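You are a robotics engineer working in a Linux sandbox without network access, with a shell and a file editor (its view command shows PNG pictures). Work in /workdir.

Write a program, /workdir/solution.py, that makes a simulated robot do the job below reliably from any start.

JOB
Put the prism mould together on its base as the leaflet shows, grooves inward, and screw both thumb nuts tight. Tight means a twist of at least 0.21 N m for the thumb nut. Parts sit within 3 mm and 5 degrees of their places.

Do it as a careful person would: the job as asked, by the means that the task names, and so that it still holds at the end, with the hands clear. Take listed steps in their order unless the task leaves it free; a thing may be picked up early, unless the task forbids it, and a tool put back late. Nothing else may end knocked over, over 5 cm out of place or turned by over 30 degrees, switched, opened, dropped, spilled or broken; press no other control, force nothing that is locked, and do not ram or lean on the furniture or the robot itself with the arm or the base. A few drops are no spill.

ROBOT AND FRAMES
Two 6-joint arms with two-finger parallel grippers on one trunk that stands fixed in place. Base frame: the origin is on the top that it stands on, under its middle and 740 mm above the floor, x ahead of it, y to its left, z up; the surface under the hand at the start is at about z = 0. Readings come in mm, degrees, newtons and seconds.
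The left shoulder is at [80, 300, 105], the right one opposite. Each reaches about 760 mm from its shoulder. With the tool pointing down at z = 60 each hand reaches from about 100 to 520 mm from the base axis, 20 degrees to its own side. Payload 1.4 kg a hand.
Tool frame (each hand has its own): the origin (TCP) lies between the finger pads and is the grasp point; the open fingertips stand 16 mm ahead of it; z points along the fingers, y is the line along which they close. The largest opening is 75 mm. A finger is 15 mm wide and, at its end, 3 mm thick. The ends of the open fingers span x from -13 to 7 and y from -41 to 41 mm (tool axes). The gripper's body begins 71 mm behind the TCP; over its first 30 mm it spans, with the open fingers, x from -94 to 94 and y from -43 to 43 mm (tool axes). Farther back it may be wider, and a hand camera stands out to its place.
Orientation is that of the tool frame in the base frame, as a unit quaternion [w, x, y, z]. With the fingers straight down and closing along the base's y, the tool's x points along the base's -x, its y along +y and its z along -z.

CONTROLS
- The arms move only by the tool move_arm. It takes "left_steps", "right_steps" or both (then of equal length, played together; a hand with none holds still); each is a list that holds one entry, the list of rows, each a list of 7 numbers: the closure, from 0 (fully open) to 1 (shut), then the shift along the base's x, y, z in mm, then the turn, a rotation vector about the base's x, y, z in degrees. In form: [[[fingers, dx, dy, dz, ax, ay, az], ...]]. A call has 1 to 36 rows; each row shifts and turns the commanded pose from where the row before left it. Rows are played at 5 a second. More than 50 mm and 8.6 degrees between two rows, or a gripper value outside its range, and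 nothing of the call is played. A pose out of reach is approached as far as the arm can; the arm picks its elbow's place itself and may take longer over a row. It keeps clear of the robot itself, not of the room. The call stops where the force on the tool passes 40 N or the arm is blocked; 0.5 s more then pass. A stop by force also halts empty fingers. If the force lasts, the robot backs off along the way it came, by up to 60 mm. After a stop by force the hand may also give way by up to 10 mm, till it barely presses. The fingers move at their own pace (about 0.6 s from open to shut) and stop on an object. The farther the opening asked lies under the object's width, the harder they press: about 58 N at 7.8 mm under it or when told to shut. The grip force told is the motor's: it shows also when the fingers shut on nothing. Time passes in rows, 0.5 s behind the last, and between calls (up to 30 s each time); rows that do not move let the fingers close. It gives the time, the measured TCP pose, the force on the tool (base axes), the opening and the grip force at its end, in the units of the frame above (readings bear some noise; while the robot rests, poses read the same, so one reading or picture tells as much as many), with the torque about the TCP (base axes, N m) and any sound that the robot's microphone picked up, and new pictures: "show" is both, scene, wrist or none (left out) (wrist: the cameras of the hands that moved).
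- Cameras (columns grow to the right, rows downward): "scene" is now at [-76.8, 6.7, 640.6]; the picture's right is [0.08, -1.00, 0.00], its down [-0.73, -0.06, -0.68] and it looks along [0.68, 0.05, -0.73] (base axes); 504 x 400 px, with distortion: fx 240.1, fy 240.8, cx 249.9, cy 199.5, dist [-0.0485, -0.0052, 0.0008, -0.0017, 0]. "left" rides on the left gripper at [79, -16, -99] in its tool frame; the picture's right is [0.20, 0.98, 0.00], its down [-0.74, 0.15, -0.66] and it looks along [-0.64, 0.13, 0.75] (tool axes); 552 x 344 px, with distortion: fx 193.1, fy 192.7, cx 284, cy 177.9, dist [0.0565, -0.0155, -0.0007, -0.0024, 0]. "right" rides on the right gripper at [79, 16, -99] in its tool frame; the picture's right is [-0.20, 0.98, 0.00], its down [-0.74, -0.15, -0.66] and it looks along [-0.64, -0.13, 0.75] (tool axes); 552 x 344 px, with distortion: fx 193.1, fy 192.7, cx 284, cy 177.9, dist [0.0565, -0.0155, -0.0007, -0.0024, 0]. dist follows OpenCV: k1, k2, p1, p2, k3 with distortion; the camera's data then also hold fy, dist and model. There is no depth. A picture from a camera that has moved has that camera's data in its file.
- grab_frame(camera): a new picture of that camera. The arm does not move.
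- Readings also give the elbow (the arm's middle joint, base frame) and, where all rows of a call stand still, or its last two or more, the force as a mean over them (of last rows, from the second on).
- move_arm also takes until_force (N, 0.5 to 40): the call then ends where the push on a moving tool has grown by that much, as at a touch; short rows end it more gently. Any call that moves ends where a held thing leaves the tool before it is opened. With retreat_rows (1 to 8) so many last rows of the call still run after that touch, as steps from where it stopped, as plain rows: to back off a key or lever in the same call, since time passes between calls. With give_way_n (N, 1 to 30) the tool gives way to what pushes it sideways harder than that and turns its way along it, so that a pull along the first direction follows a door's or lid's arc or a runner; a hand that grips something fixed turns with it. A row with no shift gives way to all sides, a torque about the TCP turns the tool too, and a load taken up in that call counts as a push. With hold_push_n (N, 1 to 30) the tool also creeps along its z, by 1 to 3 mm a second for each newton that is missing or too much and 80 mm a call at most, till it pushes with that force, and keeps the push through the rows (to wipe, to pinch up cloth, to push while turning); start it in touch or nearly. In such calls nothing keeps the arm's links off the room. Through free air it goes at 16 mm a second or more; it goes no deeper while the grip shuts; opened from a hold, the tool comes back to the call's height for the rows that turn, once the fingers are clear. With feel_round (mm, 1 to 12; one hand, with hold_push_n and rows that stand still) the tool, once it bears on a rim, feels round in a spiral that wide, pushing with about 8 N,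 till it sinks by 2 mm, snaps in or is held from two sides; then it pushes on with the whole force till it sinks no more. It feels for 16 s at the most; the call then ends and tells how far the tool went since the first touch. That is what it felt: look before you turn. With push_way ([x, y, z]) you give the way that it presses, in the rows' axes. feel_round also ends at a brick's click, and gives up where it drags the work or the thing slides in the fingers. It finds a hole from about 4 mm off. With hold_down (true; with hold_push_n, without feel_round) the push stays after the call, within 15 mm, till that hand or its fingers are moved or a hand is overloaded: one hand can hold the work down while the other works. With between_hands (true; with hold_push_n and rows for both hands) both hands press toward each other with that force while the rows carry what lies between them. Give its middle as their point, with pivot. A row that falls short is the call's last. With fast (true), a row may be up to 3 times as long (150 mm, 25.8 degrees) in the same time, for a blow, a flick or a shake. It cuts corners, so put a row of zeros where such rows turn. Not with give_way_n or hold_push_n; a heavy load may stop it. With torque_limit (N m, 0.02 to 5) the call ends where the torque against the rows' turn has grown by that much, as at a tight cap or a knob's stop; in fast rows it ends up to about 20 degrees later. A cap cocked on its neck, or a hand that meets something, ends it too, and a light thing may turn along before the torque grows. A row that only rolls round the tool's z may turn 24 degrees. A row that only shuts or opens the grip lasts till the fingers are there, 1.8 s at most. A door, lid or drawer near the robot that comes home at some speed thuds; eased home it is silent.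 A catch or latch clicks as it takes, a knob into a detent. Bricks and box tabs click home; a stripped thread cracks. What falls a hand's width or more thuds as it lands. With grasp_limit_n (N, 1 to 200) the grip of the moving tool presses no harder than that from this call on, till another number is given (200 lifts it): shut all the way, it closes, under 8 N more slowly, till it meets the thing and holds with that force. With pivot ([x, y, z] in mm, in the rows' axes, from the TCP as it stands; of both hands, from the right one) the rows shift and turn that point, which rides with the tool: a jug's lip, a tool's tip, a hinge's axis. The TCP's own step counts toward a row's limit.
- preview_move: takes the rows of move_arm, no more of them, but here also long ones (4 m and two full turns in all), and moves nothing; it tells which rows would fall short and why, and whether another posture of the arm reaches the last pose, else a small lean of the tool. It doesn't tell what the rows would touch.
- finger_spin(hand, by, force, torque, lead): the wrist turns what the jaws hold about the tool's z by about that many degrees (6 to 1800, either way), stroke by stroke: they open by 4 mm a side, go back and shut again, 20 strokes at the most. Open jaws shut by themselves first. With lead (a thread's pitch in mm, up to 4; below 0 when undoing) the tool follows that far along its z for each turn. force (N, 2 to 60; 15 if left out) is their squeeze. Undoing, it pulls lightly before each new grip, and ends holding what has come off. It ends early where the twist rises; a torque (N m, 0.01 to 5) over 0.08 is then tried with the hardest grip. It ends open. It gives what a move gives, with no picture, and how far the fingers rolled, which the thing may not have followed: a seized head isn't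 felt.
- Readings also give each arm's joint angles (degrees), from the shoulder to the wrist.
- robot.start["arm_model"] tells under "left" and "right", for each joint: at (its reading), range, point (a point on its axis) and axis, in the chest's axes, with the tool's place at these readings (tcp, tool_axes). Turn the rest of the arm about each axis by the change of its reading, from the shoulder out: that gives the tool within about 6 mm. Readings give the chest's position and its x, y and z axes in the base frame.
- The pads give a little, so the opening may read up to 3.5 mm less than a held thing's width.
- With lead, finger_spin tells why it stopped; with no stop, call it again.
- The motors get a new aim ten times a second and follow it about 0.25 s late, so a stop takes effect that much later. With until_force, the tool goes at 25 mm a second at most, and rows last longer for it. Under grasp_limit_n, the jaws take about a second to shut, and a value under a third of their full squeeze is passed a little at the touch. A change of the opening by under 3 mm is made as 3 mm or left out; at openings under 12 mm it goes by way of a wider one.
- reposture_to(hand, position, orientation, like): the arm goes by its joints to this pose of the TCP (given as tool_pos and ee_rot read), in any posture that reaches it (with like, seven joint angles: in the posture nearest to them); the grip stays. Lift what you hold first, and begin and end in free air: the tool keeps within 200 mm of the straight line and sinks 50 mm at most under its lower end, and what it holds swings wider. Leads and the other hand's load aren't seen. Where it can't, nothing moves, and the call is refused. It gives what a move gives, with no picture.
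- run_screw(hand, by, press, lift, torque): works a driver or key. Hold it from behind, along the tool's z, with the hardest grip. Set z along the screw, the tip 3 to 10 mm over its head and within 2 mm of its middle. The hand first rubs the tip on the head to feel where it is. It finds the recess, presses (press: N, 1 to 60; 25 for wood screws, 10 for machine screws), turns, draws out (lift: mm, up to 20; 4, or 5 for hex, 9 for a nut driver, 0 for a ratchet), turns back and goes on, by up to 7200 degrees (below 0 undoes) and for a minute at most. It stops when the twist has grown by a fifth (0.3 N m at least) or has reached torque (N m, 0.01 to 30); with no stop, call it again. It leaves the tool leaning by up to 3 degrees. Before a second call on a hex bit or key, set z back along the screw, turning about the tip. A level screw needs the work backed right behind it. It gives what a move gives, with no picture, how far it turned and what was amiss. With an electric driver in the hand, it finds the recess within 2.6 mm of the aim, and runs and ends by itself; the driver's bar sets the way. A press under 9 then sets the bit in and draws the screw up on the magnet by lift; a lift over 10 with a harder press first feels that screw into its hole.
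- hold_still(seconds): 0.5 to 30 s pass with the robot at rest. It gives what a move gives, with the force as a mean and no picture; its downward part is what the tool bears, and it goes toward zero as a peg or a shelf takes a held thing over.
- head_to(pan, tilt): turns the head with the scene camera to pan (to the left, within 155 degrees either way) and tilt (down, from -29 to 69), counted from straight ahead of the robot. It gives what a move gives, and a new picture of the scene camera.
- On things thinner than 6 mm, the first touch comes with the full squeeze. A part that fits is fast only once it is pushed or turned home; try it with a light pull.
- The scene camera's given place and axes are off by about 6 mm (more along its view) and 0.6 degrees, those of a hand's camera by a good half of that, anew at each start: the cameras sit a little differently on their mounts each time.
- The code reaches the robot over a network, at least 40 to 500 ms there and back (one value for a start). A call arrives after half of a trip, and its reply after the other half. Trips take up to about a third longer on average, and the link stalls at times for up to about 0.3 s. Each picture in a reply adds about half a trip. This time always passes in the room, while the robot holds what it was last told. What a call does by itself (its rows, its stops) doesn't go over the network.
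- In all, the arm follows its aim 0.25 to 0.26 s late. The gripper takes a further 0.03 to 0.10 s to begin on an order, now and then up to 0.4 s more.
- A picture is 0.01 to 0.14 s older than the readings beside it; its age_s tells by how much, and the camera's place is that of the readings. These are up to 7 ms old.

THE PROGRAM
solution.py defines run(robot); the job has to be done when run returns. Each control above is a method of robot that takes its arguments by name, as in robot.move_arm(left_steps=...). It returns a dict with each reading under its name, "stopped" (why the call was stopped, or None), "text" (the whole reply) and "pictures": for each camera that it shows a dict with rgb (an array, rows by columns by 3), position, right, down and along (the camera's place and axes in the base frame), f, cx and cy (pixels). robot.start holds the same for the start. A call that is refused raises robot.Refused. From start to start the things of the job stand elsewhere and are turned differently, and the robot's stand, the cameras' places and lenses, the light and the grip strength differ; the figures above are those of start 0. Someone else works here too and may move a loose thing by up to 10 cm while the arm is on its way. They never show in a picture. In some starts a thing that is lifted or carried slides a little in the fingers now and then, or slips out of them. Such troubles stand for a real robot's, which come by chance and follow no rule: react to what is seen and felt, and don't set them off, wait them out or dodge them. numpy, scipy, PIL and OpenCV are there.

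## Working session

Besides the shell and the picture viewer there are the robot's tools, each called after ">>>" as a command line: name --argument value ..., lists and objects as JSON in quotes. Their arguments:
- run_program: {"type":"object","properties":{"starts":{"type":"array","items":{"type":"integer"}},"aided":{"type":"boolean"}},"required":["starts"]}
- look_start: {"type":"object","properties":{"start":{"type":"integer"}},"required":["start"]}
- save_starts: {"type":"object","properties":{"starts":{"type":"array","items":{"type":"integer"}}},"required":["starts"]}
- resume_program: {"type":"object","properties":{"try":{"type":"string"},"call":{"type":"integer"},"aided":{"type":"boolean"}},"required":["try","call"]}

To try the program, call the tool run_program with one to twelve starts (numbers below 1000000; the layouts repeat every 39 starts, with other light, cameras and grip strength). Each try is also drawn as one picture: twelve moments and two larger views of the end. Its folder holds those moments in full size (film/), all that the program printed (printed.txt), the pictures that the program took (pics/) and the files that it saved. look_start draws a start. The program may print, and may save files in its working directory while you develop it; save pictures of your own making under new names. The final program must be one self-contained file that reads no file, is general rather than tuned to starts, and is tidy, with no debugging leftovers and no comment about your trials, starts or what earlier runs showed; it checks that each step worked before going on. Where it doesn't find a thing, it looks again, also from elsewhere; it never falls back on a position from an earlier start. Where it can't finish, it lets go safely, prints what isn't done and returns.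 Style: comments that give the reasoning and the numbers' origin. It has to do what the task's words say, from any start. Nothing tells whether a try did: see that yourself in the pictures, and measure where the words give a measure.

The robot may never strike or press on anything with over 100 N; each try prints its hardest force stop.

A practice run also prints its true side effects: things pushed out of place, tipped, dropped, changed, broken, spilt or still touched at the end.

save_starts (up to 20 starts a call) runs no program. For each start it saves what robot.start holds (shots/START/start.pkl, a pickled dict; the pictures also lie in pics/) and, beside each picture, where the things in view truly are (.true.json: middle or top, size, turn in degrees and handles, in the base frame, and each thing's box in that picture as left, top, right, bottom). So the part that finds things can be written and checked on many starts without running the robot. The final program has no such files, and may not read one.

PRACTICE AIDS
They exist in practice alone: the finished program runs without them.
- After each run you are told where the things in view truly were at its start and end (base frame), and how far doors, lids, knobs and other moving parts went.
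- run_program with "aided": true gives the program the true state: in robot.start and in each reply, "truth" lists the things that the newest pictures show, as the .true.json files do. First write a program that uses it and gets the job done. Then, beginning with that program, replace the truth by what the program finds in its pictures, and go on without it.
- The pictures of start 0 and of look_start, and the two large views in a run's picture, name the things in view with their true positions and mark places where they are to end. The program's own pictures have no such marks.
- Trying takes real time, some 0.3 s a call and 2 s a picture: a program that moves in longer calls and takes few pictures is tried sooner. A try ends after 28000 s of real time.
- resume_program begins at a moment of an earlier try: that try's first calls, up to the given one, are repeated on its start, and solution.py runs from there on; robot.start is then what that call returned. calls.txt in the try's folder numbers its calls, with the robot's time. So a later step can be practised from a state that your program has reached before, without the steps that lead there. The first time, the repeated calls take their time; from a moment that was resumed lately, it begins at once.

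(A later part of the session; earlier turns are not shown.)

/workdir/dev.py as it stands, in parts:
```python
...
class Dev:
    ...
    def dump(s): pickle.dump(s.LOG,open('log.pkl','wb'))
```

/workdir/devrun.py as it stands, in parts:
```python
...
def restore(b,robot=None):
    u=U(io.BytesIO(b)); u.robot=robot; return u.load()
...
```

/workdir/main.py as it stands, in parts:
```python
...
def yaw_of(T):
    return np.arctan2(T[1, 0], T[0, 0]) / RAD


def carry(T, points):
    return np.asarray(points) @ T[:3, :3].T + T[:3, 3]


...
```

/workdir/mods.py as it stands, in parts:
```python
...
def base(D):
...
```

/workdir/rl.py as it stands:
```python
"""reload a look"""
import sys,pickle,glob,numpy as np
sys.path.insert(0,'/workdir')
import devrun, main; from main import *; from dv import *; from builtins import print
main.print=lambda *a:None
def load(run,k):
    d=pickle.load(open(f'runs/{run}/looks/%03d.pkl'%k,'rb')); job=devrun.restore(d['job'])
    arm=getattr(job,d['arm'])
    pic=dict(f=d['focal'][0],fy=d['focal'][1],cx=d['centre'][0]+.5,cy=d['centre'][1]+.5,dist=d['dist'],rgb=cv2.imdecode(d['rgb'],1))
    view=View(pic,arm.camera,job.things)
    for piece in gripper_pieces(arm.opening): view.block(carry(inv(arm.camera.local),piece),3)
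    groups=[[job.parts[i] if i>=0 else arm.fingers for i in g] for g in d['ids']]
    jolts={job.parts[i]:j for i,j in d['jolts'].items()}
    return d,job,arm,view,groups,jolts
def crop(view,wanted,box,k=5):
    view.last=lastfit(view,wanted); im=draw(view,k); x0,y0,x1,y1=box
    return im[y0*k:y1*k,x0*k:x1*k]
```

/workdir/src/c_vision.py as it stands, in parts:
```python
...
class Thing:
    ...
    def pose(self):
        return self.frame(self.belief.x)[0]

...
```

>>> run_program --starts '[2,4,5,6,7,9,10,11,13,14,16,18]' --aided true

```text
start 2: the program ran to its end; ended at 392 s after 177 calls; force stops 0; side effects: none; picture: runs/025_start2/film.png
truly, at the start (base frame, mm): prism mould base middle [307.0, 91.0, 51.0], turned -89.0 degrees; mould wall middle [240.0, 376.0, 24.0], turned -90.0 degrees; mould wall middle [290.0, 384.0, 24.0], turned -90.0 degrees; mould wall middle [340.0, 376.0, 24.0], turned -90.0 degrees; mould wall middle [390.0, 384.0, 24.0], turned -90.0 degrees; grooved end plate middle [190.0, 380.0, 24.0], turned 0.0 degrees; grooved end plate middle [188.0, -230.0, 24.0], turned 0.0 degrees; filling hopper middle [348.0, -230.0, 18.0], turned -90.0 degrees; spacer collar middle [233.0, -130.0, 16.0], turned -90.0 degrees; spacer collar middle [233.0, -195.0, 16.0], turned -90.0 degrees; thumb nut middle [233.0, -265.0, 12.0], turned -90.0 degrees; thumb nut middle [233.0, -330.0, 12.0], turned -90.0 degrees; hopper tray middle [295.0, -230.0, 6.0], turned -90.0 degrees; wall tray middle [295.0, 380.0, 6.0], turned -90.0 degrees; prism mould leaflet middle [550.0, 101.0, 133.0], turned -89.0 degrees; platform scale tare button middle [790.0, -343.0, -5.0], slid to -0.0 (shut 0.0, open 2.0)
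truly, at the end (base frame, mm): prism mould base middle [307.0, 91.0, 51.0], turned -89.0 degrees; mould wall middle [240.0, 376.0, 24.0], turned -90.0 degrees; mould wall middle [290.0, 384.0, 24.0], turned -90.0 degrees; mould wall middle [340.0, 376.0, 24.0], turned -90.0 degrees; mould wall middle [390.0, 384.0, 24.0], turned -90.0 degrees; grooved end plate middle [204.0, 382.0, 10.0], turned -5.0 degrees; grooved end plate middle [326.0, 43.0, 16.0], turned 4.0 degrees; filling hopper middle [307.0, 86.0, 89.0], turned -89.0 degrees; spacer collar middle [238.0, -117.0, 16.0], turned -99.0 degrees; spacer collar middle [252.0, 4.0, 20.0], turned -174.0 degrees; thumb nut middle [316.0, -152.0, 12.0], turned -68.0 degrees; thumb nut middle [280.0, -17.0, 18.0], turned -162.0 degrees; wall tray middle [295.0, 380.0, 6.0], turned -90.0 degrees; hopper tray middle [295.0, -230.0, 6.0], turned -90.0 degrees; chest of test sheets this monday drawer middle [325.0, -716.0, 24.0], slid to 0.0 (shut 0.0, open 260.0); delivery note middle [390.0, -715.0, 122.0], its own corners [[277.0, -654.0, 122.0], [295.0, -801.0, 122.0], [503.0, -776.0, 122.0], [485.0, -629.0, 122.0]], 100% lying open
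truly, parts that move: platform scale tare button slides from 0 (shut) to 2 (open) mm: -0 at the start, -0 to -0 on the way, -0 at the end; chest of test sheets this monday drawer slides from 0 (shut) to 260 (open) mm: 0 at the start, 0 to 0 on the way, 0 at the end; chest of test sheets this tuesday drawer slides from 0 (shut) to 260 (open) mm: 0 at the start, 0 to 0 on the way, 0 at the end

start 4: the program ran to its end; ended at 445 s after 173 calls; force stops 0; side effects: none; picture: runs/025_start4/film.png
truly, at the start (base frame, mm): prism mould base middle [315.0, 49.0, 51.0], turned -93.0 degrees; mould wall middle [290.0, 326.0, 24.0], turned -90.0 degrees; mould wall middle [340.0, 334.0, 24.0], turned -90.0 degrees; mould wall middle [390.0, 326.0, 24.0], turned -90.0 degrees; mould wall middle [440.0, 334.0, 24.0], turned -90.0 degrees; grooved end plate middle [240.0, 330.0, 24.0], turned 0.0 degrees; grooved end plate middle [238.0, -280.0, 24.0], turned 0.0 degrees; filling hopper middle [398.0, -280.0, 18.0], turned -90.0 degrees; spacer collar middle [287.0, -206.0, 16.0], turned 167.0 degrees; spacer collar middle [283.0, -245.0, 16.0], turned -90.0 degrees; thumb nut middle [283.0, -315.0, 12.0], turned -90.0 degrees; thumb nut middle [283.0, -380.0, 12.0], turned -90.0 degrees; wall tray middle [345.0, 330.0, 6.0], turned -90.0 degrees; hopper tray middle [345.0, -280.0, 6.0], turned -90.0 degrees; prism mould leaflet middle [605.0, 40.0, 133.0], turned -90.0 degrees
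truly, at the end (base frame, mm): prism mould base middle [315.0, 49.0, 51.0], turned -93.0 degrees; mould wall middle [339.0, 48.0, 30.0], turned 87.0 degrees; mould wall middle [290.0, 56.0, 50.0], turned 88.0 degrees; mould wall middle [393.0, 245.0, 18.0], turned -148.0 degrees; mould wall middle [461.0, 335.0, 9.0], turned -89.0 degrees; grooved end plate middle [319.0, 135.0, 30.0], turned 87.0 degrees; grooved end plate middle [311.0, -37.0, 30.0], turned -93.0 degrees; filling hopper middle [404.0, -280.0, 18.0], turned -89.0 degrees; spacer collar middle [287.0, -206.0, 16.0], turned 167.0 degrees; spacer collar middle [283.0, -245.0, 16.0], turned -90.0 degrees; thumb nut middle [283.0, -315.0, 12.0], turned -90.0 degrees; thumb nut middle [283.0, -380.0, 12.0], turned -90.0 degrees; wall tray middle [346.0, 330.0, 6.0], turned -90.0 degrees; hopper tray middle [345.0, -280.0, 6.0], turned -90.0 degrees; chest of test sheets this monday drawer middle [375.0, -766.0, 24.0], slid to 0.0 (shut 0.0, open 260.0); delivery note middle [440.0, -765.0, 122.0], its own corners [[327.0, -704.0, 122.0], [345.0, -851.0, 122.0], [553.0, -826.0, 122.0], [535.0, -679.0, 122.0]], 100% lying open
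truly, parts that move: chest of test sheets this monday drawer slides from 0 (shut) to 260 (open) mm: 0 at the start, 0 to 0 on the way, 0 at the end
c160 Trouble: the wall is not where it was expected
c171 Trouble: stopped in row 6 (right hand): the held thing left the tool; the commanded pose is now the measured one

start 5: the program ran to its end; ended at 687 s after 337 calls; force stops 0; side effects: none; picture: runs/025_start5/film.png
truly, at the start (base frame, mm): prism mould base middle [311.0, 51.0, 51.0], turned -92.0 degrees; mould wall middle [290.0, 326.0, 24.0], turned -90.0 degrees; mould wall middle [340.0, 334.0, 24.0], turned -90.0 degrees; mould wall middle [390.0, 326.0, 24.0], turned -90.0 degrees; mould wall middle [440.0, 334.0, 24.0], turned -90.0 degrees; grooved end plate middle [240.0, 330.0, 24.0], turned 0.0 degrees; grooved end plate middle [238.0, -280.0, 24.0], turned 0.0 degrees; filling hopper middle [398.0, -280.0, 18.0], turned -90.0 degrees; spacer collar middle [283.0, -180.0, 16.0], turned -90.0 degrees; spacer collar middle [283.0, -245.0, 16.0], turned -90.0 degrees; thumb nut middle [283.0, -315.0, 12.0], turned -90.0 degrees; thumb nut middle [283.0, -380.0, 12.0], turned -90.0 degrees; wall tray middle [345.0, 330.0, 6.0], turned -90.0 degrees; hopper tray middle [345.0, -280.0, 6.0], turned -90.0 degrees; prism mould leaflet middle [605.0, 40.0, 133.0], turned -90.0 degrees
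truly, at the end (base frame, mm): prism mould base middle [311.0, 51.0, 51.0], turned -92.0 degrees; mould wall middle [336.0, 50.0, 30.0], turned 88.0 degrees; mould wall middle [348.0, 204.0, 15.0], turned 178.0 degrees; mould wall middle [385.0, 48.0, 30.0], turned 88.0 degrees; mould wall middle [448.0, 335.0, 24.0], turned -89.0 degrees; grooved end plate middle [314.0, 137.0, 30.0], turned 87.0 degrees; grooved end plate middle [307.0, -35.0, 30.0], turned -93.0 degrees; filling hopper middle [399.0, -281.0, 18.0], turned -90.0 degrees; spacer collar middle [284.0, -183.0, 16.0], turned -87.0 degrees; spacer collar middle [283.0, -245.0, 16.0], turned -90.0 degrees; thumb nut middle [306.0, -67.0, 98.0], turned -45.0 degrees; thumb nut middle [283.0, -380.0, 12.0], turned -90.0 degrees; wall tray middle [345.0, 331.0, 6.0], turned -90.0 degrees; hopper tray middle [345.0, -280.0, 6.0], turned -90.0 degrees; chest of test sheets this monday drawer middle [375.0, -766.0, 24.0], slid to 0.0 (shut 0.0, open 260.0); delivery note middle [440.0, -765.0, 122.0], its own corners [[327.0, -704.0, 122.0], [345.0, -851.0, 122.0], [553.0, -826.0, 122.0], [535.0, -679.0, 122.0]], 100% lying open
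truly, parts that move: chest of test sheets this monday drawer slides from 0 (shut) to 260 (open) mm: 0 at the start, 0 to 0 on the way, 0 at the end
c275 Trouble: a pose is out of reach

start 6: the program ran to its end; ended at 386 s after 165 calls; force stops 0; side effects: none; picture: runs/025_start6/film.png
truly, at the start (base frame, mm): prism mould base middle [311.0, 48.0, 51.0], turned -88.0 degrees; mould wall middle [290.0, 326.0, 24.0], turned -90.0 degrees; mould wall middle [340.0, 334.0, 24.0], turned -90.0 degrees; mould wall middle [390.0, 326.0, 24.0], turned -90.0 degrees; mould wall middle [440.0, 334.0, 24.0], turned -90.0 degrees; grooved end plate middle [240.0, 330.0, 24.0], turned 0.0 degrees; grooved end plate middle [238.0, -280.0, 24.0], turned 0.0 degrees; filling hopper middle [398.0, -280.0, 18.0], turned -90.0 degrees; spacer collar middle [273.0, -197.0, 16.0], turned 28.0 degrees; spacer collar middle [283.0, -245.0, 16.0], turned -90.0 degrees; thumb nut middle [283.0, -315.0, 12.0], turned -90.0 degrees; thumb nut middle [283.0, -380.0, 12.0], turned -90.0 degrees; wall tray middle [345.0, 330.0, 6.0], turned -90.0 degrees; hopper tray middle [345.0, -280.0, 6.0], turned -90.0 degrees; prism mould leaflet middle [601.0, 21.0, 133.0], turned -90.0 degrees
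truly, at the end (base frame, mm): prism mould base middle [311.0, 48.0, 51.0], turned -88.0 degrees; mould wall middle [290.0, 326.0, 24.0], turned -90.0 degrees; mould wall middle [340.0, 334.0, 24.0], turned -90.0 degrees; mould wall middle [390.0, 326.0, 24.0], turned -90.0 degrees; mould wall middle [440.0, 334.0, 24.0], turned -90.0 degrees; grooved end plate middle [252.0, 321.0, 24.0], turned 10.0 degrees; grooved end plate middle [329.0, -3.0, 16.0], turned 92.0 degrees; filling hopper middle [311.0, 48.0, 34.0], turned -88.0 degrees; spacer collar middle [315.0, -70.0, 49.0], turned 145.0 degrees; spacer collar middle [244.0, -171.0, 16.0], turned -36.0 degrees; thumb nut middle [386.0, -312.0, 12.0], turned -32.0 degrees; thumb nut middle [340.0, -235.0, 12.0], turned 1.0 degrees; wall tray middle [345.0, 330.0, 6.0], turned -90.0 degrees; hopper tray middle [345.0, -280.0, 6.0], turned -90.0 degrees; chest of test sheets this monday drawer middle [375.0, -766.0, 24.0], slid to 0.0 (shut 0.0, open 260.0); delivery note middle [440.0, -765.0, 122.0], its own corners [[327.0, -704.0, 122.0], [345.0, -851.0, 122.0], [553.0, -826.0, 122.0], [535.0, -679.0, 122.0]], 100% lying open
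truly, parts that move: chest of test sheets this monday drawer slides from 0 (shut) to 260 (open) mm: 0 at the start, 0 to 0 on the way, 0 at the end; chest of test sheets this tuesday drawer slides from 0 (shut) to 260 (open) mm: 0 at the start, 0 to 0 on the way, 0 at the end

start 7: the program ran to its end; ended at 419 s after 187 calls; force stops 0; side effects: none; picture: runs/025_start7/film.png
truly, at the start (base frame, mm): prism mould base middle [282.0, 86.0, 51.0], turned -90.0 degrees; mould wall middle [240.0, 376.0, 24.0], turned -90.0 degrees; mould wall middle [290.0, 384.0, 24.0], turned -90.0 degrees; mould wall middle [340.0, 376.0, 24.0], turned -90.0 degrees; mould wall middle [390.0, 384.0, 24.0], turned -90.0 degrees; grooved end plate middle [190.0, 380.0, 24.0], turned 0.0 degrees; grooved end plate middle [188.0, -230.0, 24.0], turned 0.0 degrees; filling hopper middle [348.0, -230.0, 18.0], turned -90.0 degrees; spacer collar middle [242.0, -122.0, 16.0], turned -67.0 degrees; spacer collar middle [233.0, -195.0, 16.0], turned -90.0 degrees; thumb nut middle [233.0, -265.0, 12.0], turned -90.0 degrees; thumb nut middle [233.0, -330.0, 12.0], turned -90.0 degrees; hopper tray middle [295.0, -230.0, 6.0], turned -90.0 degrees; wall tray middle [295.0, 380.0, 6.0], turned -90.0 degrees; prism mould leaflet middle [555.0, 90.0, 133.0], turned -90.0 degrees; platform scale tare button middle [790.0, -343.0, -5.0], slid to -0.0 (shut 0.0, open 2.0)
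truly, at the end (base frame, mm): prism mould base middle [282.0, 86.0, 51.0], turned -90.0 degrees; mould wall middle [306.0, 85.0, 30.0], turned 90.0 degrees; mould wall middle [297.0, 135.0, 55.0], turned 129.0 degrees; mould wall middle [341.0, 303.0, 18.0], turned -131.0 degrees; mould wall middle [411.0, 385.0, 9.0], turned -90.0 degrees; grooved end plate middle [281.0, 172.0, 30.0], turned 90.0 degrees; grooved end plate middle [282.0, 0.0, 30.0], turned -90.0 degrees; filling hopper middle [363.0, -227.0, 22.0], turned -90.0 degrees; spacer collar middle [242.0, -122.0, 16.0], turned -67.0 degrees; spacer collar middle [233.0, -195.0, 16.0], turned -90.0 degrees; thumb nut middle [233.0, -265.0, 12.0], turned -90.0 degrees; thumb nut middle [233.0, -330.0, 12.0], turned -90.0 degrees; wall tray middle [295.0, 380.0, 6.0], turned -90.0 degrees; hopper tray middle [295.0, -230.0, 6.0], turned -90.0 degrees; chest of test sheets this monday drawer middle [325.0, -716.0, 24.0], slid to 0.0 (shut 0.0, open 260.0); delivery note middle [390.0, -715.0, 122.0], its own corners [[277.0, -654.0, 122.0], [295.0, -801.0, 122.0], [503.0, -776.0, 122.0], [485.0, -629.0, 122.0]], 100% lying open
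truly, parts that move: platform scale tare button slides from 0 (shut) to 2 (open) mm: -0 at the start, -0 to -0 on the way, -0 at the end; chest of test sheets this monday drawer slides from 0 (shut) to 260 (open) mm: 0 at the start, 0 to 0 on the way, 0 at the end; chest of test sheets this tuesday drawer slides from 0 (shut) to 260 (open) mm: 0 at the start, 0 to 0 on the way, 0 at the end
c162 Trouble: the wall is not where it was expected

start 9: the program ran to its end; ended at 583 s after 254 calls; force stops 0; side effects: none; picture: runs/025_start9/film.png
truly, at the start (base frame, mm): prism mould base middle [268.0, 83.0, 51.0], turned -95.0 degrees; mould wall middle [240.0, 376.0, 24.0], turned -90.0 degrees; mould wall middle [290.0, 384.0, 24.0], turned -90.0 degrees; mould wall middle [340.0, 376.0, 24.0], turned -90.0 degrees; mould wall middle [390.0, 384.0, 24.0], turned -90.0 degrees; grooved end plate middle [190.0, 380.0, 24.0], turned 0.0 degrees; grooved end plate middle [188.0, -230.0, 24.0], turned 0.0 degrees; filling hopper middle [348.0, -230.0, 18.0], turned -90.0 degrees; spacer collar middle [227.0, -112.0, 16.0], turned 35.0 degrees; spacer collar middle [233.0, -195.0, 16.0], turned -90.0 degrees; thumb nut middle [233.0, -265.0, 12.0], turned -90.0 degrees; thumb nut middle [233.0, -330.0, 12.0], turned -90.0 degrees; hopper tray middle [295.0, -230.0, 6.0], turned -90.0 degrees; wall tray middle [295.0, 380.0, 6.0], turned -90.0 degrees; prism mould leaflet middle [555.0, 90.0, 133.0], turned -90.0 degrees; platform scale tare button middle [790.0, -343.0, -5.0], slid to -0.0 (shut 0.0, open 2.0)
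truly, at the end (base frame, mm): prism mould base middle [268.0, 83.0, 51.0], turned -95.0 degrees; mould wall middle [293.0, 81.0, 30.0], turned 85.0 degrees; mould wall middle [296.0, 329.0, 28.0], turned -117.0 degrees; mould wall middle [342.0, 76.0, 30.0], turned 85.0 degrees; mould wall middle [375.0, 386.0, 9.0], turned -91.0 degrees; grooved end plate middle [275.0, 169.0, 30.0], turned 85.0 degrees; grooved end plate middle [260.0, -3.0, 30.0], turned -95.0 degrees; filling hopper middle [284.0, 68.0, 64.0], turned -93.0 degrees; spacer collar middle [235.0, -136.0, 16.0], turned 32.0 degrees; spacer collar middle [233.0, -195.0, 16.0], turned -90.0 degrees; thumb nut middle [283.0, -320.0, 12.0], turned -84.0 degrees; thumb nut middle [233.0, -330.0, 12.0], turned -90.0 degrees; wall tray middle [295.0, 380.0, 6.0], turned -90.0 degrees; hopper tray middle [295.0, -230.0, 6.0], turned -90.0 degrees; chest of test sheets this monday drawer middle [325.0, -716.0, 24.0], slid to 0.0 (shut 0.0, open 260.0); delivery note middle [390.0, -715.0, 122.0], its own corners [[277.0, -654.0, 122.0], [295.0, -801.0, 122.0], [503.0, -776.0, 122.0], [485.0, -629.0, 122.0]], 100% lying open
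truly, parts that move: platform scale tare button slides from 0 (shut) to 2 (open) mm: -0 at the start, -0 to -0 on the way, -0 at the end; chest of test sheets this monday drawer slides from 0 (shut) to 260 (open) mm: 0 at the start, 0 to 0 on the way, 0 at the end; chest of test sheets this tuesday drawer slides from 0 (shut) to 260 (open) mm: 0 at the start, 0 to 0 on the way, 0 at the end
c230 Trouble: the nut is not where it was expected

start 10: the program ran to its end; ended at 321 s after 143 calls; force stops 0; side effects: none; picture: runs/025_start10/film.png
truly, at the start (base frame, mm): prism mould base middle [277.0, 86.0, 51.0], turned -97.0 degrees; mould wall middle [240.0, 376.0, 24.0], turned -90.0 degrees; mould wall middle [290.0, 384.0, 24.0], turned -90.0 degrees; mould wall middle [340.0, 376.0, 24.0], turned -90.0 degrees; mould wall middle [390.0, 384.0, 24.0], turned -90.0 degrees; grooved end plate middle [190.0, 380.0, 24.0], turned 0.0 degrees; grooved end plate middle [188.0, -230.0, 24.0], turned 0.0 degrees; filling hopper middle [348.0, -230.0, 18.0], turned -90.0 degrees; spacer collar middle [234.0, -116.0, 16.0], turned 134.0 degrees; spacer collar middle [233.0, -195.0, 16.0], turned -90.0 degrees; thumb nut middle [233.0, -265.0, 12.0], turned -90.0 degrees; thumb nut middle [233.0, -330.0, 12.0], turned -90.0 degrees; hopper tray middle [295.0, -230.0, 6.0], turned -90.0 degrees; wall tray middle [295.0, 380.0, 6.0], turned -90.0 degrees; prism mould leaflet middle [555.0, 90.0, 133.0], turned -90.0 degrees; platform scale tare button middle [790.0, -343.0, -5.0], slid to -0.0 (shut 0.0, open 2.0)
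truly, at the end (base frame, mm): prism mould base middle [277.0, 86.0, 51.0], turned -97.0 degrees; mould wall middle [240.0, 376.0, 24.0], turned -90.0 degrees; mould wall middle [290.0, 384.0, 24.0], turned -90.0 degrees; mould wall middle [340.0, 376.0, 24.0], turned -90.0 degrees; mould wall middle [390.0, 384.0, 24.0], turned -90.0 degrees; grooved end plate middle [288.0, 171.0, 30.0], turned 83.0 degrees; grooved end plate middle [234.0, -166.0, 14.0], turned 90.0 degrees; filling hopper middle [267.0, 87.0, 71.0], turned -102.0 degrees; spacer collar middle [227.0, -105.0, 16.0], turned 136.0 degrees; spacer collar middle [222.0, -244.0, 16.0], turned 170.0 degrees; thumb nut middle [233.0, -265.0, 12.0], turned -91.0 degrees; thumb nut middle [233.0, -330.0, 12.0], turned -90.0 degrees; wall tray middle [295.0, 380.0, 6.0], turned -90.0 degrees; hopper tray middle [295.0, -230.0, 6.0], turned -90.0 degrees; chest of test sheets this monday drawer middle [325.0, -716.0, 24.0], slid to 0.0 (shut 0.0, open 260.0); delivery note middle [390.0, -715.0, 122.0], its own corners [[277.0, -654.0, 122.0], [295.0, -801.0, 122.0], [503.0, -776.0, 122.0], [485.0, -629.0, 122.0]], 100% lying open
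truly, parts that move: platform scale tare button slides from 0 (shut) to 2 (open) mm: -0 at the start, -0 to -0 on the way, -0 at the end; chest of test sheets this monday drawer slides from 0 (shut) to 260 (open) mm: 0 at the start, 0 to 0 on the way, 0 at the end; chest of test sheets this tuesday drawer slides from 0 (shut) to 260 (open) mm: 0 at the start, 0 to 0 on the way, 0 at the end
c96 Trouble: the hand does not get round the collar
c130 Trouble: the hand does not get round the nut
c141 Trouble: the hand does not get round the nut

start 11: the program ran to its end; ended at 501 s after 216 calls; force stops 0; side effects: none; picture: runs/025_start11/film.png
truly, at the start (base frame, mm): prism mould base middle [309.0, 38.0, 51.0], turned -87.0 degrees; mould wall middle [290.0, 326.0, 24.0], turned -90.0 degrees; mould wall middle [340.0, 334.0, 24.0], turned -90.0 degrees; mould wall middle [390.0, 326.0, 24.0], turned -90.0 degrees; mould wall middle [440.0, 334.0, 24.0], turned -90.0 degrees; grooved end plate middle [240.0, 330.0, 24.0], turned 0.0 degrees; grooved end plate middle [238.0, -280.0, 24.0], turned 0.0 degrees; filling hopper middle [398.0, -280.0, 18.0], turned -90.0 degrees; spacer collar middle [283.0, -180.0, 16.0], turned -90.0 degrees; spacer collar middle [283.0, -245.0, 16.0], turned -90.0 degrees; thumb nut middle [283.0, -315.0, 12.0], turned -90.0 degrees; thumb nut middle [283.0, -380.0, 12.0], turned -90.0 degrees; wall tray middle [345.0, 330.0, 6.0], turned -90.0 degrees; hopper tray middle [345.0, -280.0, 6.0], turned -90.0 degrees; prism mould leaflet middle [605.0, 40.0, 133.0], turned -90.0 degrees
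truly, at the end (base frame, mm): prism mould base middle [309.0, 38.0, 51.0], turned -87.0 degrees; mould wall middle [334.0, 39.0, 30.0], turned 93.0 degrees; mould wall middle [335.0, 162.0, 30.0], turned 170.0 degrees; mould wall middle [457.0, 41.0, 5.0], turned 84.0 degrees; mould wall middle [382.0, 186.0, 16.0], turned 166.0 degrees; grooved end plate middle [304.0, 124.0, 30.0], turned 93.0 degrees; grooved end plate middle [314.0, -48.0, 30.0], turned -87.0 degrees; filling hopper middle [409.0, -281.0, 22.0], turned -90.0 degrees; spacer collar middle [283.0, -180.0, 16.0], turned -90.0 degrees; spacer collar middle [283.0, -245.0, 16.0], turned -90.0 degrees; thumb nut middle [283.0, -315.0, 12.0], turned -90.0 degrees; thumb nut middle [283.0, -380.0, 12.0], turned -90.0 degrees; wall tray middle [347.0, 339.0, 6.0], turned -89.0 degrees; hopper tray middle [345.0, -280.0, 6.0], turned -90.0 degrees; chest of test sheets this monday drawer middle [375.0, -766.0, 24.0], slid to 0.0 (shut 0.0, open 260.0); chest of test sheets this tuesday drawer middle [375.0, -766.0, -101.0], slid to 0.0 (shut 0.0, open 260.0)
truly, parts that move: chest of test sheets this monday drawer slides from 0 (shut) to 260 (open) mm: 0 at the start, 0 to 0 on the way, 0 at the end; chest of test sheets this tuesday drawer slides from 0 (shut) to 260 (open) mm: 0 at the start, 0 to 0 on the way, 0 at the end
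c51 Trouble: stopped in row 6 (right hand): the held thing left the tool; the commanded pose is now the measured one

start 13: the program ran to its end; ended at 560 s after 260 calls; force stops 0; side effects: none; picture: runs/025_start13/film.png
truly, at the start (base frame, mm): prism mould base middle [312.0, 48.0, 51.0], turned -88.0 degrees; mould wall middle [290.0, 326.0, 24.0], turned -90.0 degrees; mould wall middle [340.0, 334.0, 24.0], turned -90.0 degrees; mould wall middle [390.0, 326.0, 24.0], turned -90.0 degrees; mould wall middle [435.0, 314.0, 24.0], turned -94.0 degrees; grooved end plate middle [240.0, 330.0, 24.0], turned 0.0 degrees; grooved end plate middle [238.0, -280.0, 24.0], turned 0.0 degrees; filling hopper middle [398.0, -280.0, 18.0], turned -90.0 degrees; spacer collar middle [283.0, -180.0, 16.0], turned -90.0 degrees; spacer collar middle [283.0, -245.0, 16.0], turned -90.0 degrees; thumb nut middle [283.0, -315.0, 12.0], turned -90.0 degrees; thumb nut middle [283.0, -380.0, 12.0], turned -90.0 degrees; hopper tray middle [345.0, -280.0, 6.0], turned -90.0 degrees; wall tray middle [345.0, 330.0, 6.0], turned -90.0 degrees; prism mould leaflet middle [605.0, 27.0, 133.0], turned -89.0 degrees
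truly, at the end (base frame, mm): prism mould base middle [312.0, 48.0, 51.0], turned -88.0 degrees; mould wall middle [337.0, 50.0, 30.0], turned 92.0 degrees; mould wall middle [376.0, 111.0, 55.0], turned 173.0 degrees; mould wall middle [226.0, 57.0, 20.0], turned 119.0 degrees; mould wall middle [386.0, 52.0, 30.0], turned 92.0 degrees; grooved end plate middle [308.0, 134.0, 30.0], turned 92.0 degrees; grooved end plate middle [315.0, -38.0, 30.0], turned -88.0 degrees; filling hopper middle [407.0, -226.0, 24.0], turned -88.0 degrees; spacer collar middle [316.0, -70.0, 22.0], turned -42.0 degrees; spacer collar middle [283.0, -245.0, 16.0], turned -90.0 degrees; thumb nut middle [331.0, -105.0, 13.0], turned 86.0 degrees; thumb nut middle [283.0, -380.0, 12.0], turned -90.0 degrees; wall tray middle [345.0, 330.0, 6.0], turned -90.0 degrees; hopper tray middle [345.0, -281.0, 6.0], turned -90.0 degrees; chest of test sheets this monday drawer middle [375.0, -766.0, 24.0], slid to 0.0 (shut 0.0, open 260.0); delivery note middle [440.0, -765.0, 122.0], its own corners [[327.0, -704.0, 122.0], [345.0, -851.0, 122.0], [553.0, -826.0, 122.0], [535.0, -679.0, 122.0]], 100% lying open
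truly, parts that move: chest of test sheets this monday drawer slides from 0 (shut) to 260 (open) mm: 0 at the start, 0 to 0 on the way, 0 at the end; chest of test sheets this tuesday drawer slides from 0 (shut) to 260 (open) mm: 0 at the start, 0 to 0 on the way, 0 at the end

start 14: the program ran to its end; ended at 763 s after 369 calls; force stops 0; side effects: none; picture: runs/025_start14/film.png
truly, at the start (base frame, mm): prism mould base middle [323.0, 77.0, 51.0], turned -93.0 degrees; mould wall middle [290.0, 376.0, 24.0], turned -90.0 degrees; mould wall middle [340.0, 384.0, 24.0], turned -90.0 degrees; mould wall middle [390.0, 376.0, 24.0], turned -90.0 degrees; mould wall middle [440.0, 384.0, 24.0], turned -90.0 degrees; grooved end plate middle [240.0, 380.0, 24.0], turned 0.0 degrees; grooved end plate middle [238.0, -230.0, 24.0], turned 0.0 degrees; filling hopper middle [398.0, -230.0, 18.0], turned -90.0 degrees; spacer collar middle [283.0, -130.0, 16.0], turned -90.0 degrees; spacer collar middle [283.0, -195.0, 16.0], turned -90.0 degrees; thumb nut middle [283.0, -265.0, 12.0], turned -90.0 degrees; thumb nut middle [283.0, -330.0, 12.0], turned -90.0 degrees; hopper tray middle [345.0, -230.0, 6.0], turned -90.0 degrees; wall tray middle [345.0, 380.0, 6.0], turned -90.0 degrees; prism mould leaflet middle [605.0, 90.0, 133.0], turned -90.0 degrees; delivery note middle [440.0, -715.0, 122.0], its own corners [[327.0, -654.0, 122.0], [345.0, -801.0, 122.0], [553.0, -776.0, 122.0], [535.0, -629.0, 122.0]], 100% lying open
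truly, at the end (base frame, mm): prism mould base middle [323.0, 77.0, 51.0], turned -93.0 degrees; mould wall middle [348.0, 77.0, 30.0], turned 87.0 degrees; mould wall middle [297.0, 80.0, 30.0], turned 87.0 degrees; mould wall middle [398.0, 74.0, 30.0], turned 87.0 degrees; mould wall middle [248.0, 82.0, 30.0], turned 87.0 degrees; grooved end plate middle [327.0, 164.0, 30.0], turned 87.0 degrees; grooved end plate middle [318.0, -8.0, 30.0], turned -93.0 degrees; filling hopper middle [323.0, 78.0, 64.0], turned -93.0 degrees; spacer collar middle [316.0, -41.0, 70.0], turned -4.0 degrees; spacer collar middle [201.0, 24.0, 12.0], turned -36.0 degrees; thumb nut middle [316.0, -41.0, 98.0], turned -132.0 degrees; thumb nut middle [294.0, -334.0, 12.0], turned -102.0 degrees; wall tray middle [345.0, 380.0, 6.0], turned -90.0 degrees; hopper tray middle [345.0, -230.0, 6.0], turned -90.0 degrees; chest of test sheets this monday drawer middle [375.0, -716.0, 24.0], slid to 0.0 (shut 0.0, open 260.0); chest of test sheets this tuesday drawer middle [375.0, -716.0, -101.0], slid to 0.0 (shut 0.0, open 260.0)
truly, parts that move: chest of test sheets this monday drawer slides from 0 (shut) to 260 (open) mm: 0 at the start, 0 to 0 on the way, 0 at the end; chest of test sheets this tuesday drawer slides from 0 (shut) to 260 (open) mm: 0 at the start, 0 to 0 on the way, 0 at the end

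start 16: the program ran to its end; ended at 908 s after 395 calls; force stops 0; side effects: none; picture: runs/025_start16/film.png
truly, at the start (base frame, mm): prism mould base middle [311.0, 37.0, 51.0], turned -96.0 degrees; mould wall middle [290.0, 326.0, 24.0], turned -90.0 degrees; mould wall middle [340.0, 334.0, 24.0], turned -90.0 degrees; mould wall middle [390.0, 326.0, 24.0], turned -90.0 degrees; mould wall middle [440.0, 334.0, 24.0], turned -90.0 degrees; grooved end plate middle [240.0, 330.0, 24.0], turned 0.0 degrees; grooved end plate middle [238.0, -280.0, 24.0], turned 0.0 degrees; filling hopper middle [398.0, -280.0, 18.0], turned -90.0 degrees; spacer collar middle [283.0, -180.0, 16.0], turned -90.0 degrees; spacer collar middle [283.0, -245.0, 16.0], turned -90.0 degrees; thumb nut middle [283.0, -315.0, 12.0], turned -90.0 degrees; thumb nut middle [283.0, -380.0, 12.0], turned -90.0 degrees; wall tray middle [345.0, 330.0, 6.0], turned -90.0 degrees; hopper tray middle [345.0, -280.0, 6.0], turned -90.0 degrees; prism mould leaflet middle [605.0, 40.0, 133.0], turned -90.0 degrees
truly, at the end (base frame, mm): prism mould base middle [311.0, 37.0, 51.0], turned -96.0 degrees; mould wall middle [336.0, 35.0, 30.0], turned 84.0 degrees; mould wall middle [286.0, 40.0, 30.0], turned 84.0 degrees; mould wall middle [386.0, 30.0, 30.0], turned 84.0 degrees; mould wall middle [237.0, 46.0, 30.0], turned 84.0 degrees; grooved end plate middle [320.0, 123.0, 30.0], turned 84.0 degrees; grooved end plate middle [302.0, -49.0, 30.0], turned -96.0 degrees; filling hopper middle [312.0, 38.0, 64.0], turned -96.0 degrees; spacer collar middle [359.0, -75.0, 20.0], turned 107.0 degrees; spacer collar middle [332.0, -221.0, 16.0], turned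 -85.0 degrees; thumb nut middle [275.0, -109.0, 8.0], turned -167.0 degrees; thumb nut middle [144.0, -33.0, 8.0], turned -51.0 degrees; wall tray middle [345.0, 330.0, 6.0], turned -90.0 degrees; hopper tray middle [345.0, -280.0, 6.0], turned -90.0 degrees; chest of test sheets this monday drawer middle [375.0, -766.0, 24.0], slid to 0.0 (shut 0.0, open 260.0); delivery note middle [440.0, -765.0, 122.0], its own corners [[327.0, -704.0, 122.0], [345.0, -851.0, 122.0], [553.0, -826.0, 122.0], [535.0, -679.0, 122.0]], 100% lying open
truly, parts that move: chest of test sheets this monday drawer slides from 0 (shut) to 260 (open) mm: 0 at the start, 0 to 0 on the way, 0 at the end; chest of test sheets this tuesday drawer slides from 0 (shut) to 260 (open) mm: 0 at the start, 0 to 0 on the way, 0 at the end
c100 Trouble: stopped in row 6 (left hand): the held thing left the tool; the commanded pose is now the measured one
c240 Trouble: the wall does not go down to its seat
c345 Trouble: the collar is not where it was expected

start 18: the program ran to its end; ended at 876 s after 410 calls; force stops 0; side effects: none; picture: runs/025_start18/film.png
truly, at the start (base frame, mm): prism mould base middle [359.0, 44.0, 51.0], turned -94.0 degrees; mould wall middle [290.0, 326.0, 24.0], turned -90.0 degrees; mould wall middle [340.0, 334.0, 24.0], turned -90.0 degrees; mould wall middle [390.0, 326.0, 24.0], turned -90.0 degrees; mould wall middle [440.0, 334.0, 24.0], turned -90.0 degrees; grooved end plate middle [240.0, 330.0, 24.0], turned 0.0 degrees; grooved end plate middle [238.0, -280.0, 24.0], turned 0.0 degrees; filling hopper middle [398.0, -280.0, 18.0], turned -90.0 degrees; spacer collar middle [283.0, -180.0, 16.0], turned -90.0 degrees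; spacer collar middle [283.0, -245.0, 16.0], turned -90.0 degrees; thumb nut middle [283.0, -315.0, 12.0], turned -90.0 degrees; thumb nut middle [283.0, -380.0, 12.0], turned -90.0 degrees; wall tray middle [345.0, 330.0, 6.0], turned -90.0 degrees; hopper tray middle [345.0, -280.0, 6.0], turned -90.0 degrees; prism mould leaflet middle [605.0, 40.0, 133.0], turned -90.0 degrees
truly, at the end (base frame, mm): prism mould base middle [359.0, 44.0, 51.0], turned -94.0 degrees; mould wall middle [334.0, 46.0, 30.0], turned 86.0 degrees; mould wall middle [384.0, 42.0, 30.0], turned 86.0 degrees; mould wall middle [434.0, 39.0, 30.0], turned 86.0 degrees; mould wall middle [283.0, 49.0, 30.0], turned 86.0 degrees; grooved end plate middle [364.0, 129.0, 30.0], turned 86.0 degrees; grooved end plate middle [353.0, -42.0, 30.0], turned -94.0 degrees; filling hopper middle [359.0, 44.0, 64.0], turned -94.0 degrees; spacer collar middle [291.0, -169.0, 16.0], turned -66.0 degrees; spacer collar middle [204.0, 75.0, 12.0], turned -31.0 degrees; thumb nut middle [291.0, -302.0, 12.0], turned -79.0 degrees; thumb nut middle [286.0, -383.0, 12.0], turned -87.0 degrees; wall tray middle [345.0, 330.0, 6.0], turned -90.0 degrees; hopper tray middle [345.0, -280.0, 6.0], turned -90.0 degrees; chest of test sheets this monday drawer middle [375.0, -766.0, 24.0], slid to 0.0 (shut 0.0, open 260.0); delivery note middle [440.0, -765.0, 122.0], its own corners [[327.0, -704.0, 122.0], [345.0, -851.0, 122.0], [553.0, -826.0, 122.0], [535.0, -679.0, 122.0]], 100% lying open
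truly, parts that move: chest of test sheets this monday drawer slides from 0 (shut) to 260 (open) mm: 0 at the start, 0 to 0 on the way, 0 at the end; chest of test sheets this tuesday drawer slides from 0 (shut) to 260 (open) mm: 0 at the start, 0 to 0 on the way, 0 at the end
c173 Trouble: stopped in row 7 (left hand): the held thing left the tool; the commanded pose is now the measured one
c363 Trouble: the collar is not where it was expected
```

```bash
cd /workdir; cat > t39.py <<'E'
from rl import *
import os
D=[]
for run in sorted(glob.glob('runs/025_*'),key=lambda s:int(s.split('start')[1])):
    prev=None
    for f in sorted(glob.glob(run+'/looks/drop*_s.pkl')):
        d=pickle.load(open(f,'rb')); job=devrun.restore(d['job']); k=d['kind']; at=job.dropped_at
        known=[t.pose[:2,3] for t in job.things if t.kind==k]+[x[3]['centre'][:2] for x in D if x[0]==run and x[2]==k]
        c=[t for t in d['truth'] if k in t['name'] and 'tray' not in t['name'] and t['name'].split()[-1]==k and all(norm(np.array(t['centre'][:2])-p)>9 for p in known)]
        if not c: print(run,f[-10:],k,'not in view',at[:3,3]); continue
        t=min(c,key=lambda t:norm(np.array(t['centre'][:2])-at[:2,3]))
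        D.append((run,f,k,t)); rel=carry(inv(job.base.pose),t['centre'])
        print(run[9:],f[-7:-6],k,'from',at[:3,3].round(),'moved',(np.array(t['centre'][:2])-at[:2,3]).round(),'z',t['centre'][2],'tilt',t['tilt'],'dyaw',round((t['yaw']+90-yaw_of(at)+90)%180-90) if k in('wall','plate','hopper') else '','BASE' if (np.abs(rel[:2])<(120,150)).all() else '',rel[:2].round() if (np.abs(rel[:2])<(120,150)).all() else '')
pickle.dump(D,open('drops.pkl','wb'))
E
python t39.py | sort -k3,3 -s; sed -n '/STEP/,$p' runs/025_start16/dev.txt | grep -B22 "wall does not go down" | cut -c1-150
```

```text
start2 4 collar from [248. -91. 136.] moved [-10. -26.] z 16.0 tilt 0 dyaw   
start2 5 collar from [309. -25. 106.] moved [-57.  28.] z 20.0 tilt 90 dyaw  BASE [-55. -88.]
runs/025_start5 rop5_s.pkl collar not in view [303.58 -68.77 106.11]
start6 4 collar from [325. -69. 109.] moved [-10.  -1.] z 49.0 tilt 3 dyaw  BASE [  -9. -118.]
start6 5 collar from [ 290. -241.  130.] moved [9. 3.] z 16.0 tilt 0 dyaw   
start9 4 collar from [ 238. -110.  134.] moved [ -3. -26.] z 16.0 tilt 0 dyaw   
start10 4 collar from [233. -97. 132.] moved [-6. -9.] z 16.0 tilt 0 dyaw   
start13 5 collar from [321. -71. 109.] moved [-5.  1.] z 22.0 tilt 0 dyaw  BASE [  -4. -116.]
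start14 1 collar from [313. -41. 107.] moved [3. 1.] z 90.0 tilt 0 dyaw  BASE [   5. -116.]
start14 2 collar from [274.  94. 132.] moved [-73. -70.] z 12.0 tilt 0 dyaw  BASE [-112.  -59.]
start16 1 collar from [305. -81. 110.] moved [54.  6.] z 20.0 tilt 90 dyaw  BASE [  54. -106.]
start18 1 collar from [ 304. -160.  133.] moved [-13.  -9.] z 16.0 tilt 0 dyaw   
start2 3 hopper from [311.  99. 120.] moved [ -4. -12.] z 97.0 tilt 12 dyaw -1 BASE [ 1. -4.]
runs/025_start5 rop3_s.pkl hopper not in view [445.64 331.44 123.32]
start6 3 hopper from [328.  57. 125.] moved [-17.  -9.] z 34.0 tilt 4 dyaw 0 BASE [-8.  1.]
start7 3 hopper from [ 378. -194.  147.] moved [-15. -33.] z 22.0 tilt 3 dyaw -1  
start9 3 hopper from [286.  99. 153.] moved [ -2. -31.] z 64.0 tilt 0 dyaw 3 BASE [ 11. -17.]
start10 3 hopper from [289. 101. 132.] moved [-23. -14.] z 71.0 tilt 22 dyaw -5 BASE [-15.  -4.]
start11 4 hopper from [ 414. -267.  142.] moved [ -5. -14.] z 22.0 tilt 3 dyaw 0  
start13 3 hopper from [402. -89. 146.] moved [   5. -136.] z 24.0 tilt 3 dyaw 0  
start2 6 nut from [302. -55. 141.] moved [ 14. -97.] z 12.0 tilt 180 dyaw   
start2 7 nut from [309. -24. 106.] moved [-29.   7.] z 18.0 tilt 0 dyaw  BASE [ -27. -108.]
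start5 4 nut from [304. -69. 106.] moved [2. 2.] z 98.0 tilt 0 dyaw  BASE [   1. -115.]
start6 6 nut from [ 330. -221.  134.] moved [ 56. -91.] z 12.0 tilt 0 dyaw   
start6 7 nut from [ 350. -186.  134.] moved [-10. -49.] z 12.0 tilt 0 dyaw   
start13 4 nut from [321. -73. 130.] moved [ 10. -32.] z 13.0 tilt 90 dyaw   
start14 3 nut from [310. -39. 108.] moved [ 6. -2.] z 98.0 tilt 0 dyaw  BASE [   7. -117.]
start14 4 nut from [ 275. -331.  132.] moved [19. -3.] z 12.0 tilt 0 dyaw   
start16 2 nut from [304. -78. 112.] moved [-29. -31.] z 8.0 tilt 0 dyaw  BASE [ -26. -148.]
start16 3 nut from [305. -79. 110.] moved [-161.   46.] z 8.0 tilt 0 dyaw   
start18 2 nut from [ 312. -283.  133.] moved [-21. -19.] z 12.0 tilt 0 dyaw   
start18 3 nut from [ 287. -376.  120.] moved [-1. -7.] z 12.0 tilt 0 dyaw   
start2 1 plate from [316.  18.  66.] moved [10. 25.] z 16.0 tilt 90 dyaw 66 BASE [ 17. -48.]
start2 2 plate from [213. 387. 141.] moved [-9. -5.] z 10.0 tilt 90 dyaw -15  
start6 1 plate from [327. -21.  91.] moved [ 1. 18.] z 21.0 tilt 104 dyaw 0 BASE [  9. -52.]
start6 2 plate from [274. 294. 142.] moved [-22.  27.] z 24.0 tilt 0 dyaw -23  
start10 1 plate from [ 232. -107.  148.] moved [  2. -59.] z 14.0 tilt 91 dyaw -37  
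start10 2 plate from [287. 175.  34.] moved [ 1. -4.] z 30.0 tilt 0 dyaw 0 BASE [-3. 81.]
start4 1 wall from [409. 207.  95.] moved [-16.  38.] z 18.0 tilt 90 dyaw -63  
start4 2 wall from [298.  51. 118.] moved [-8.  5.] z 50.0 tilt 15 dyaw -89 BASE [-31.   1.]
start5 1 wall from [342. 167. 128.] moved [ 6. 37.] z 15.0 tilt 71 dyaw -79  
start5 2 wall from [446. 331. 123.] moved [2. 4.] z 24.0 tilt 0 dyaw -89  
start7 1 wall from [367. 256.  92.] moved [-26.  47.] z 18.0 tilt 91 dyaw -50  
start7 2 wall from [271.  94. 128.] moved [26. 41.] z 55.0 tilt 90 dyaw -57 BASE [15. 48.]
start9 1 wall from [316. 294. 126.] moved [-12.  35.] z 28.0 tilt 3 dyaw -67  
start9 2 wall from [395. 343. 129.] moved [-20.  43.] z 9.0 tilt 90 dyaw -73  
start11 1 wall from [383.  33.  86.] moved [74.  8.] z 5.0 tilt 90 dyaw 81  
start11 2 wall from [327. 112. 132.] moved [ 8. 50.] z 30.0 tilt 0 dyaw -62 BASE [ 32. 128.]
start11 3 wall from [356. 124. 130.] moved [26. 62.] z 16.0 tilt 90 dyaw 83 BASE [ 80. 149.]
start13 1 wall from [327. 111. 131.] moved [49. -0.] z 55.0 tilt 90 dyaw -52 BASE [63. 62.]
start13 2 wall from [250.  46. 129.] moved [-24.  11.] z 20.0 tilt 92 dyaw -69 BASE [-89.  14.]
  held [-0.61 -0.09 -0.19 -0.42 -0.23 -0.08] [-0.1, -0.9, -6.3]
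    [55 c216 t497 l] [-0.3  0.1  0.2  0.2  0.  -0.1] | b179:0.81 p290:0.84 p63:0.66 w169:0.72 w165:0.79 w132:0.84 W97:0.73
    [56 c218 t502 l] [ 0.1  0.2  0.1  0.1 -0.   0.1] | b135:0.83 p279:0.85 p64:0.66 w180:0.75 w169:0.75 w135:0.87 W97:0.72
  align [ 0.44  0.16  8.97  0.17 -0.26  0.17] short [-0.13  0.29  0.14 -0.13 -0.05 -0.11]
     inch [-0.04 -0.87  6.52 -0.93 -0.84 -0.04] step [ 0.   -0.72  1.76 -1.99 -0.15 -0.16] short [-0.09  0.37 -0.06 -0.04 -0.01 -0.05]
     inch [ 0.02 -0.8   6.55 -0.92 -0.84 -0.03] step [0.   0.   0.   0.   0.14 0.  ] short [ 0.02 -0.    0.01 -0.01  0.13 -0.  ]
     inch [ 0.44 -0.56  6.56 -0.93 -0.83  0.12] step [0.   0.   0.   0.   0.12 0.  ] short [ 0.11 -0.    0.01  0.01  0.14 -0.05]
  touch [-0.77  0.14 -3.16  0.58  0.11 -0.02]
    [57 c224 t514 l] [ 0.1  0.3 -0.   0.  -0.1  0.1] | b120:0.84 p255:0.84 p55:0.78 w120:0.84 w170:0.76 w133:0.87 W87:0.69
  entered [-13.17 -12.45] [-0.32  0.39 27.19  0.24 -0.09 -0.18] [1.8, -3.4, -4.6]
  down [6.01 6.5 ] [-1.44  2.85  6.25  0.17  0.01  0.12] [0.6, 2.4, 2.7]
  down [5.63 6.4 ] [-2.43  2.78  6.02  0.27  0.09  0.  ] [-0.8, 0.7, 10.2]
    [58 c228 t521 l] [ 0.1  0.2 -0.5  0.   0.   0.1] | b124:0.83 p235:0.81 p45:0.79 w112:0.70 w168:0.74 w120:0.86 W75:0.60
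  down [5.34 5.23] [-1.27  1.31  5.29 -0.04 -0.03  0.08] [-0.7, 0.1, 6.9]
  down [5.01 5.37] [-0.35  2.77  5.19  0.12 -0.06  0.28] [-1.7, 1.2, 10.1]
    [59 c232 t528 l] [ 0.1  0.1  0.1 -0.1  0.   0. ] | b120:0.83 p234:0.82 p45:0.78 w113:0.70 w170:0.76 w122:0.87 W74:0.59
  down [4.86 5.85] [-1.6   2.01  5.36  0.37  0.3   0.03] [-0.8, 0.4, 5.2]
  down [4.79 6.05] [-1.56  2.62  5.42  0.46  0.2   0.07] [-0.8, -2.7, 11.0]
    [60 c236 t535 l] [-0.  -0.  -0.  -0.   0.1 -0. ] | b122:0.81 p232:0.82 p46:0.79 w112:0.71 w171:0.76 w121:0.85 W74:0.61
  down [4.73 6.03] [-0.93  2.01  5.38  0.47  0.22 -0.01] [0.5, 2.7, 6.1]
  down [4.88 5.96] [-1.23  2.36  5.42  0.41  0.38  0.13] [0.8, -1.1, 11.6]
    [61 c240 t542 l] [-0.1 -0.  -0.1 -0.   0.1 -0. ] | b123:0.83 p235:0.81 p45:0.80 w113:0.72 w171:0.78 w122:0.88 W75:0.64
Trouble: the wall does not go down to its seat
```

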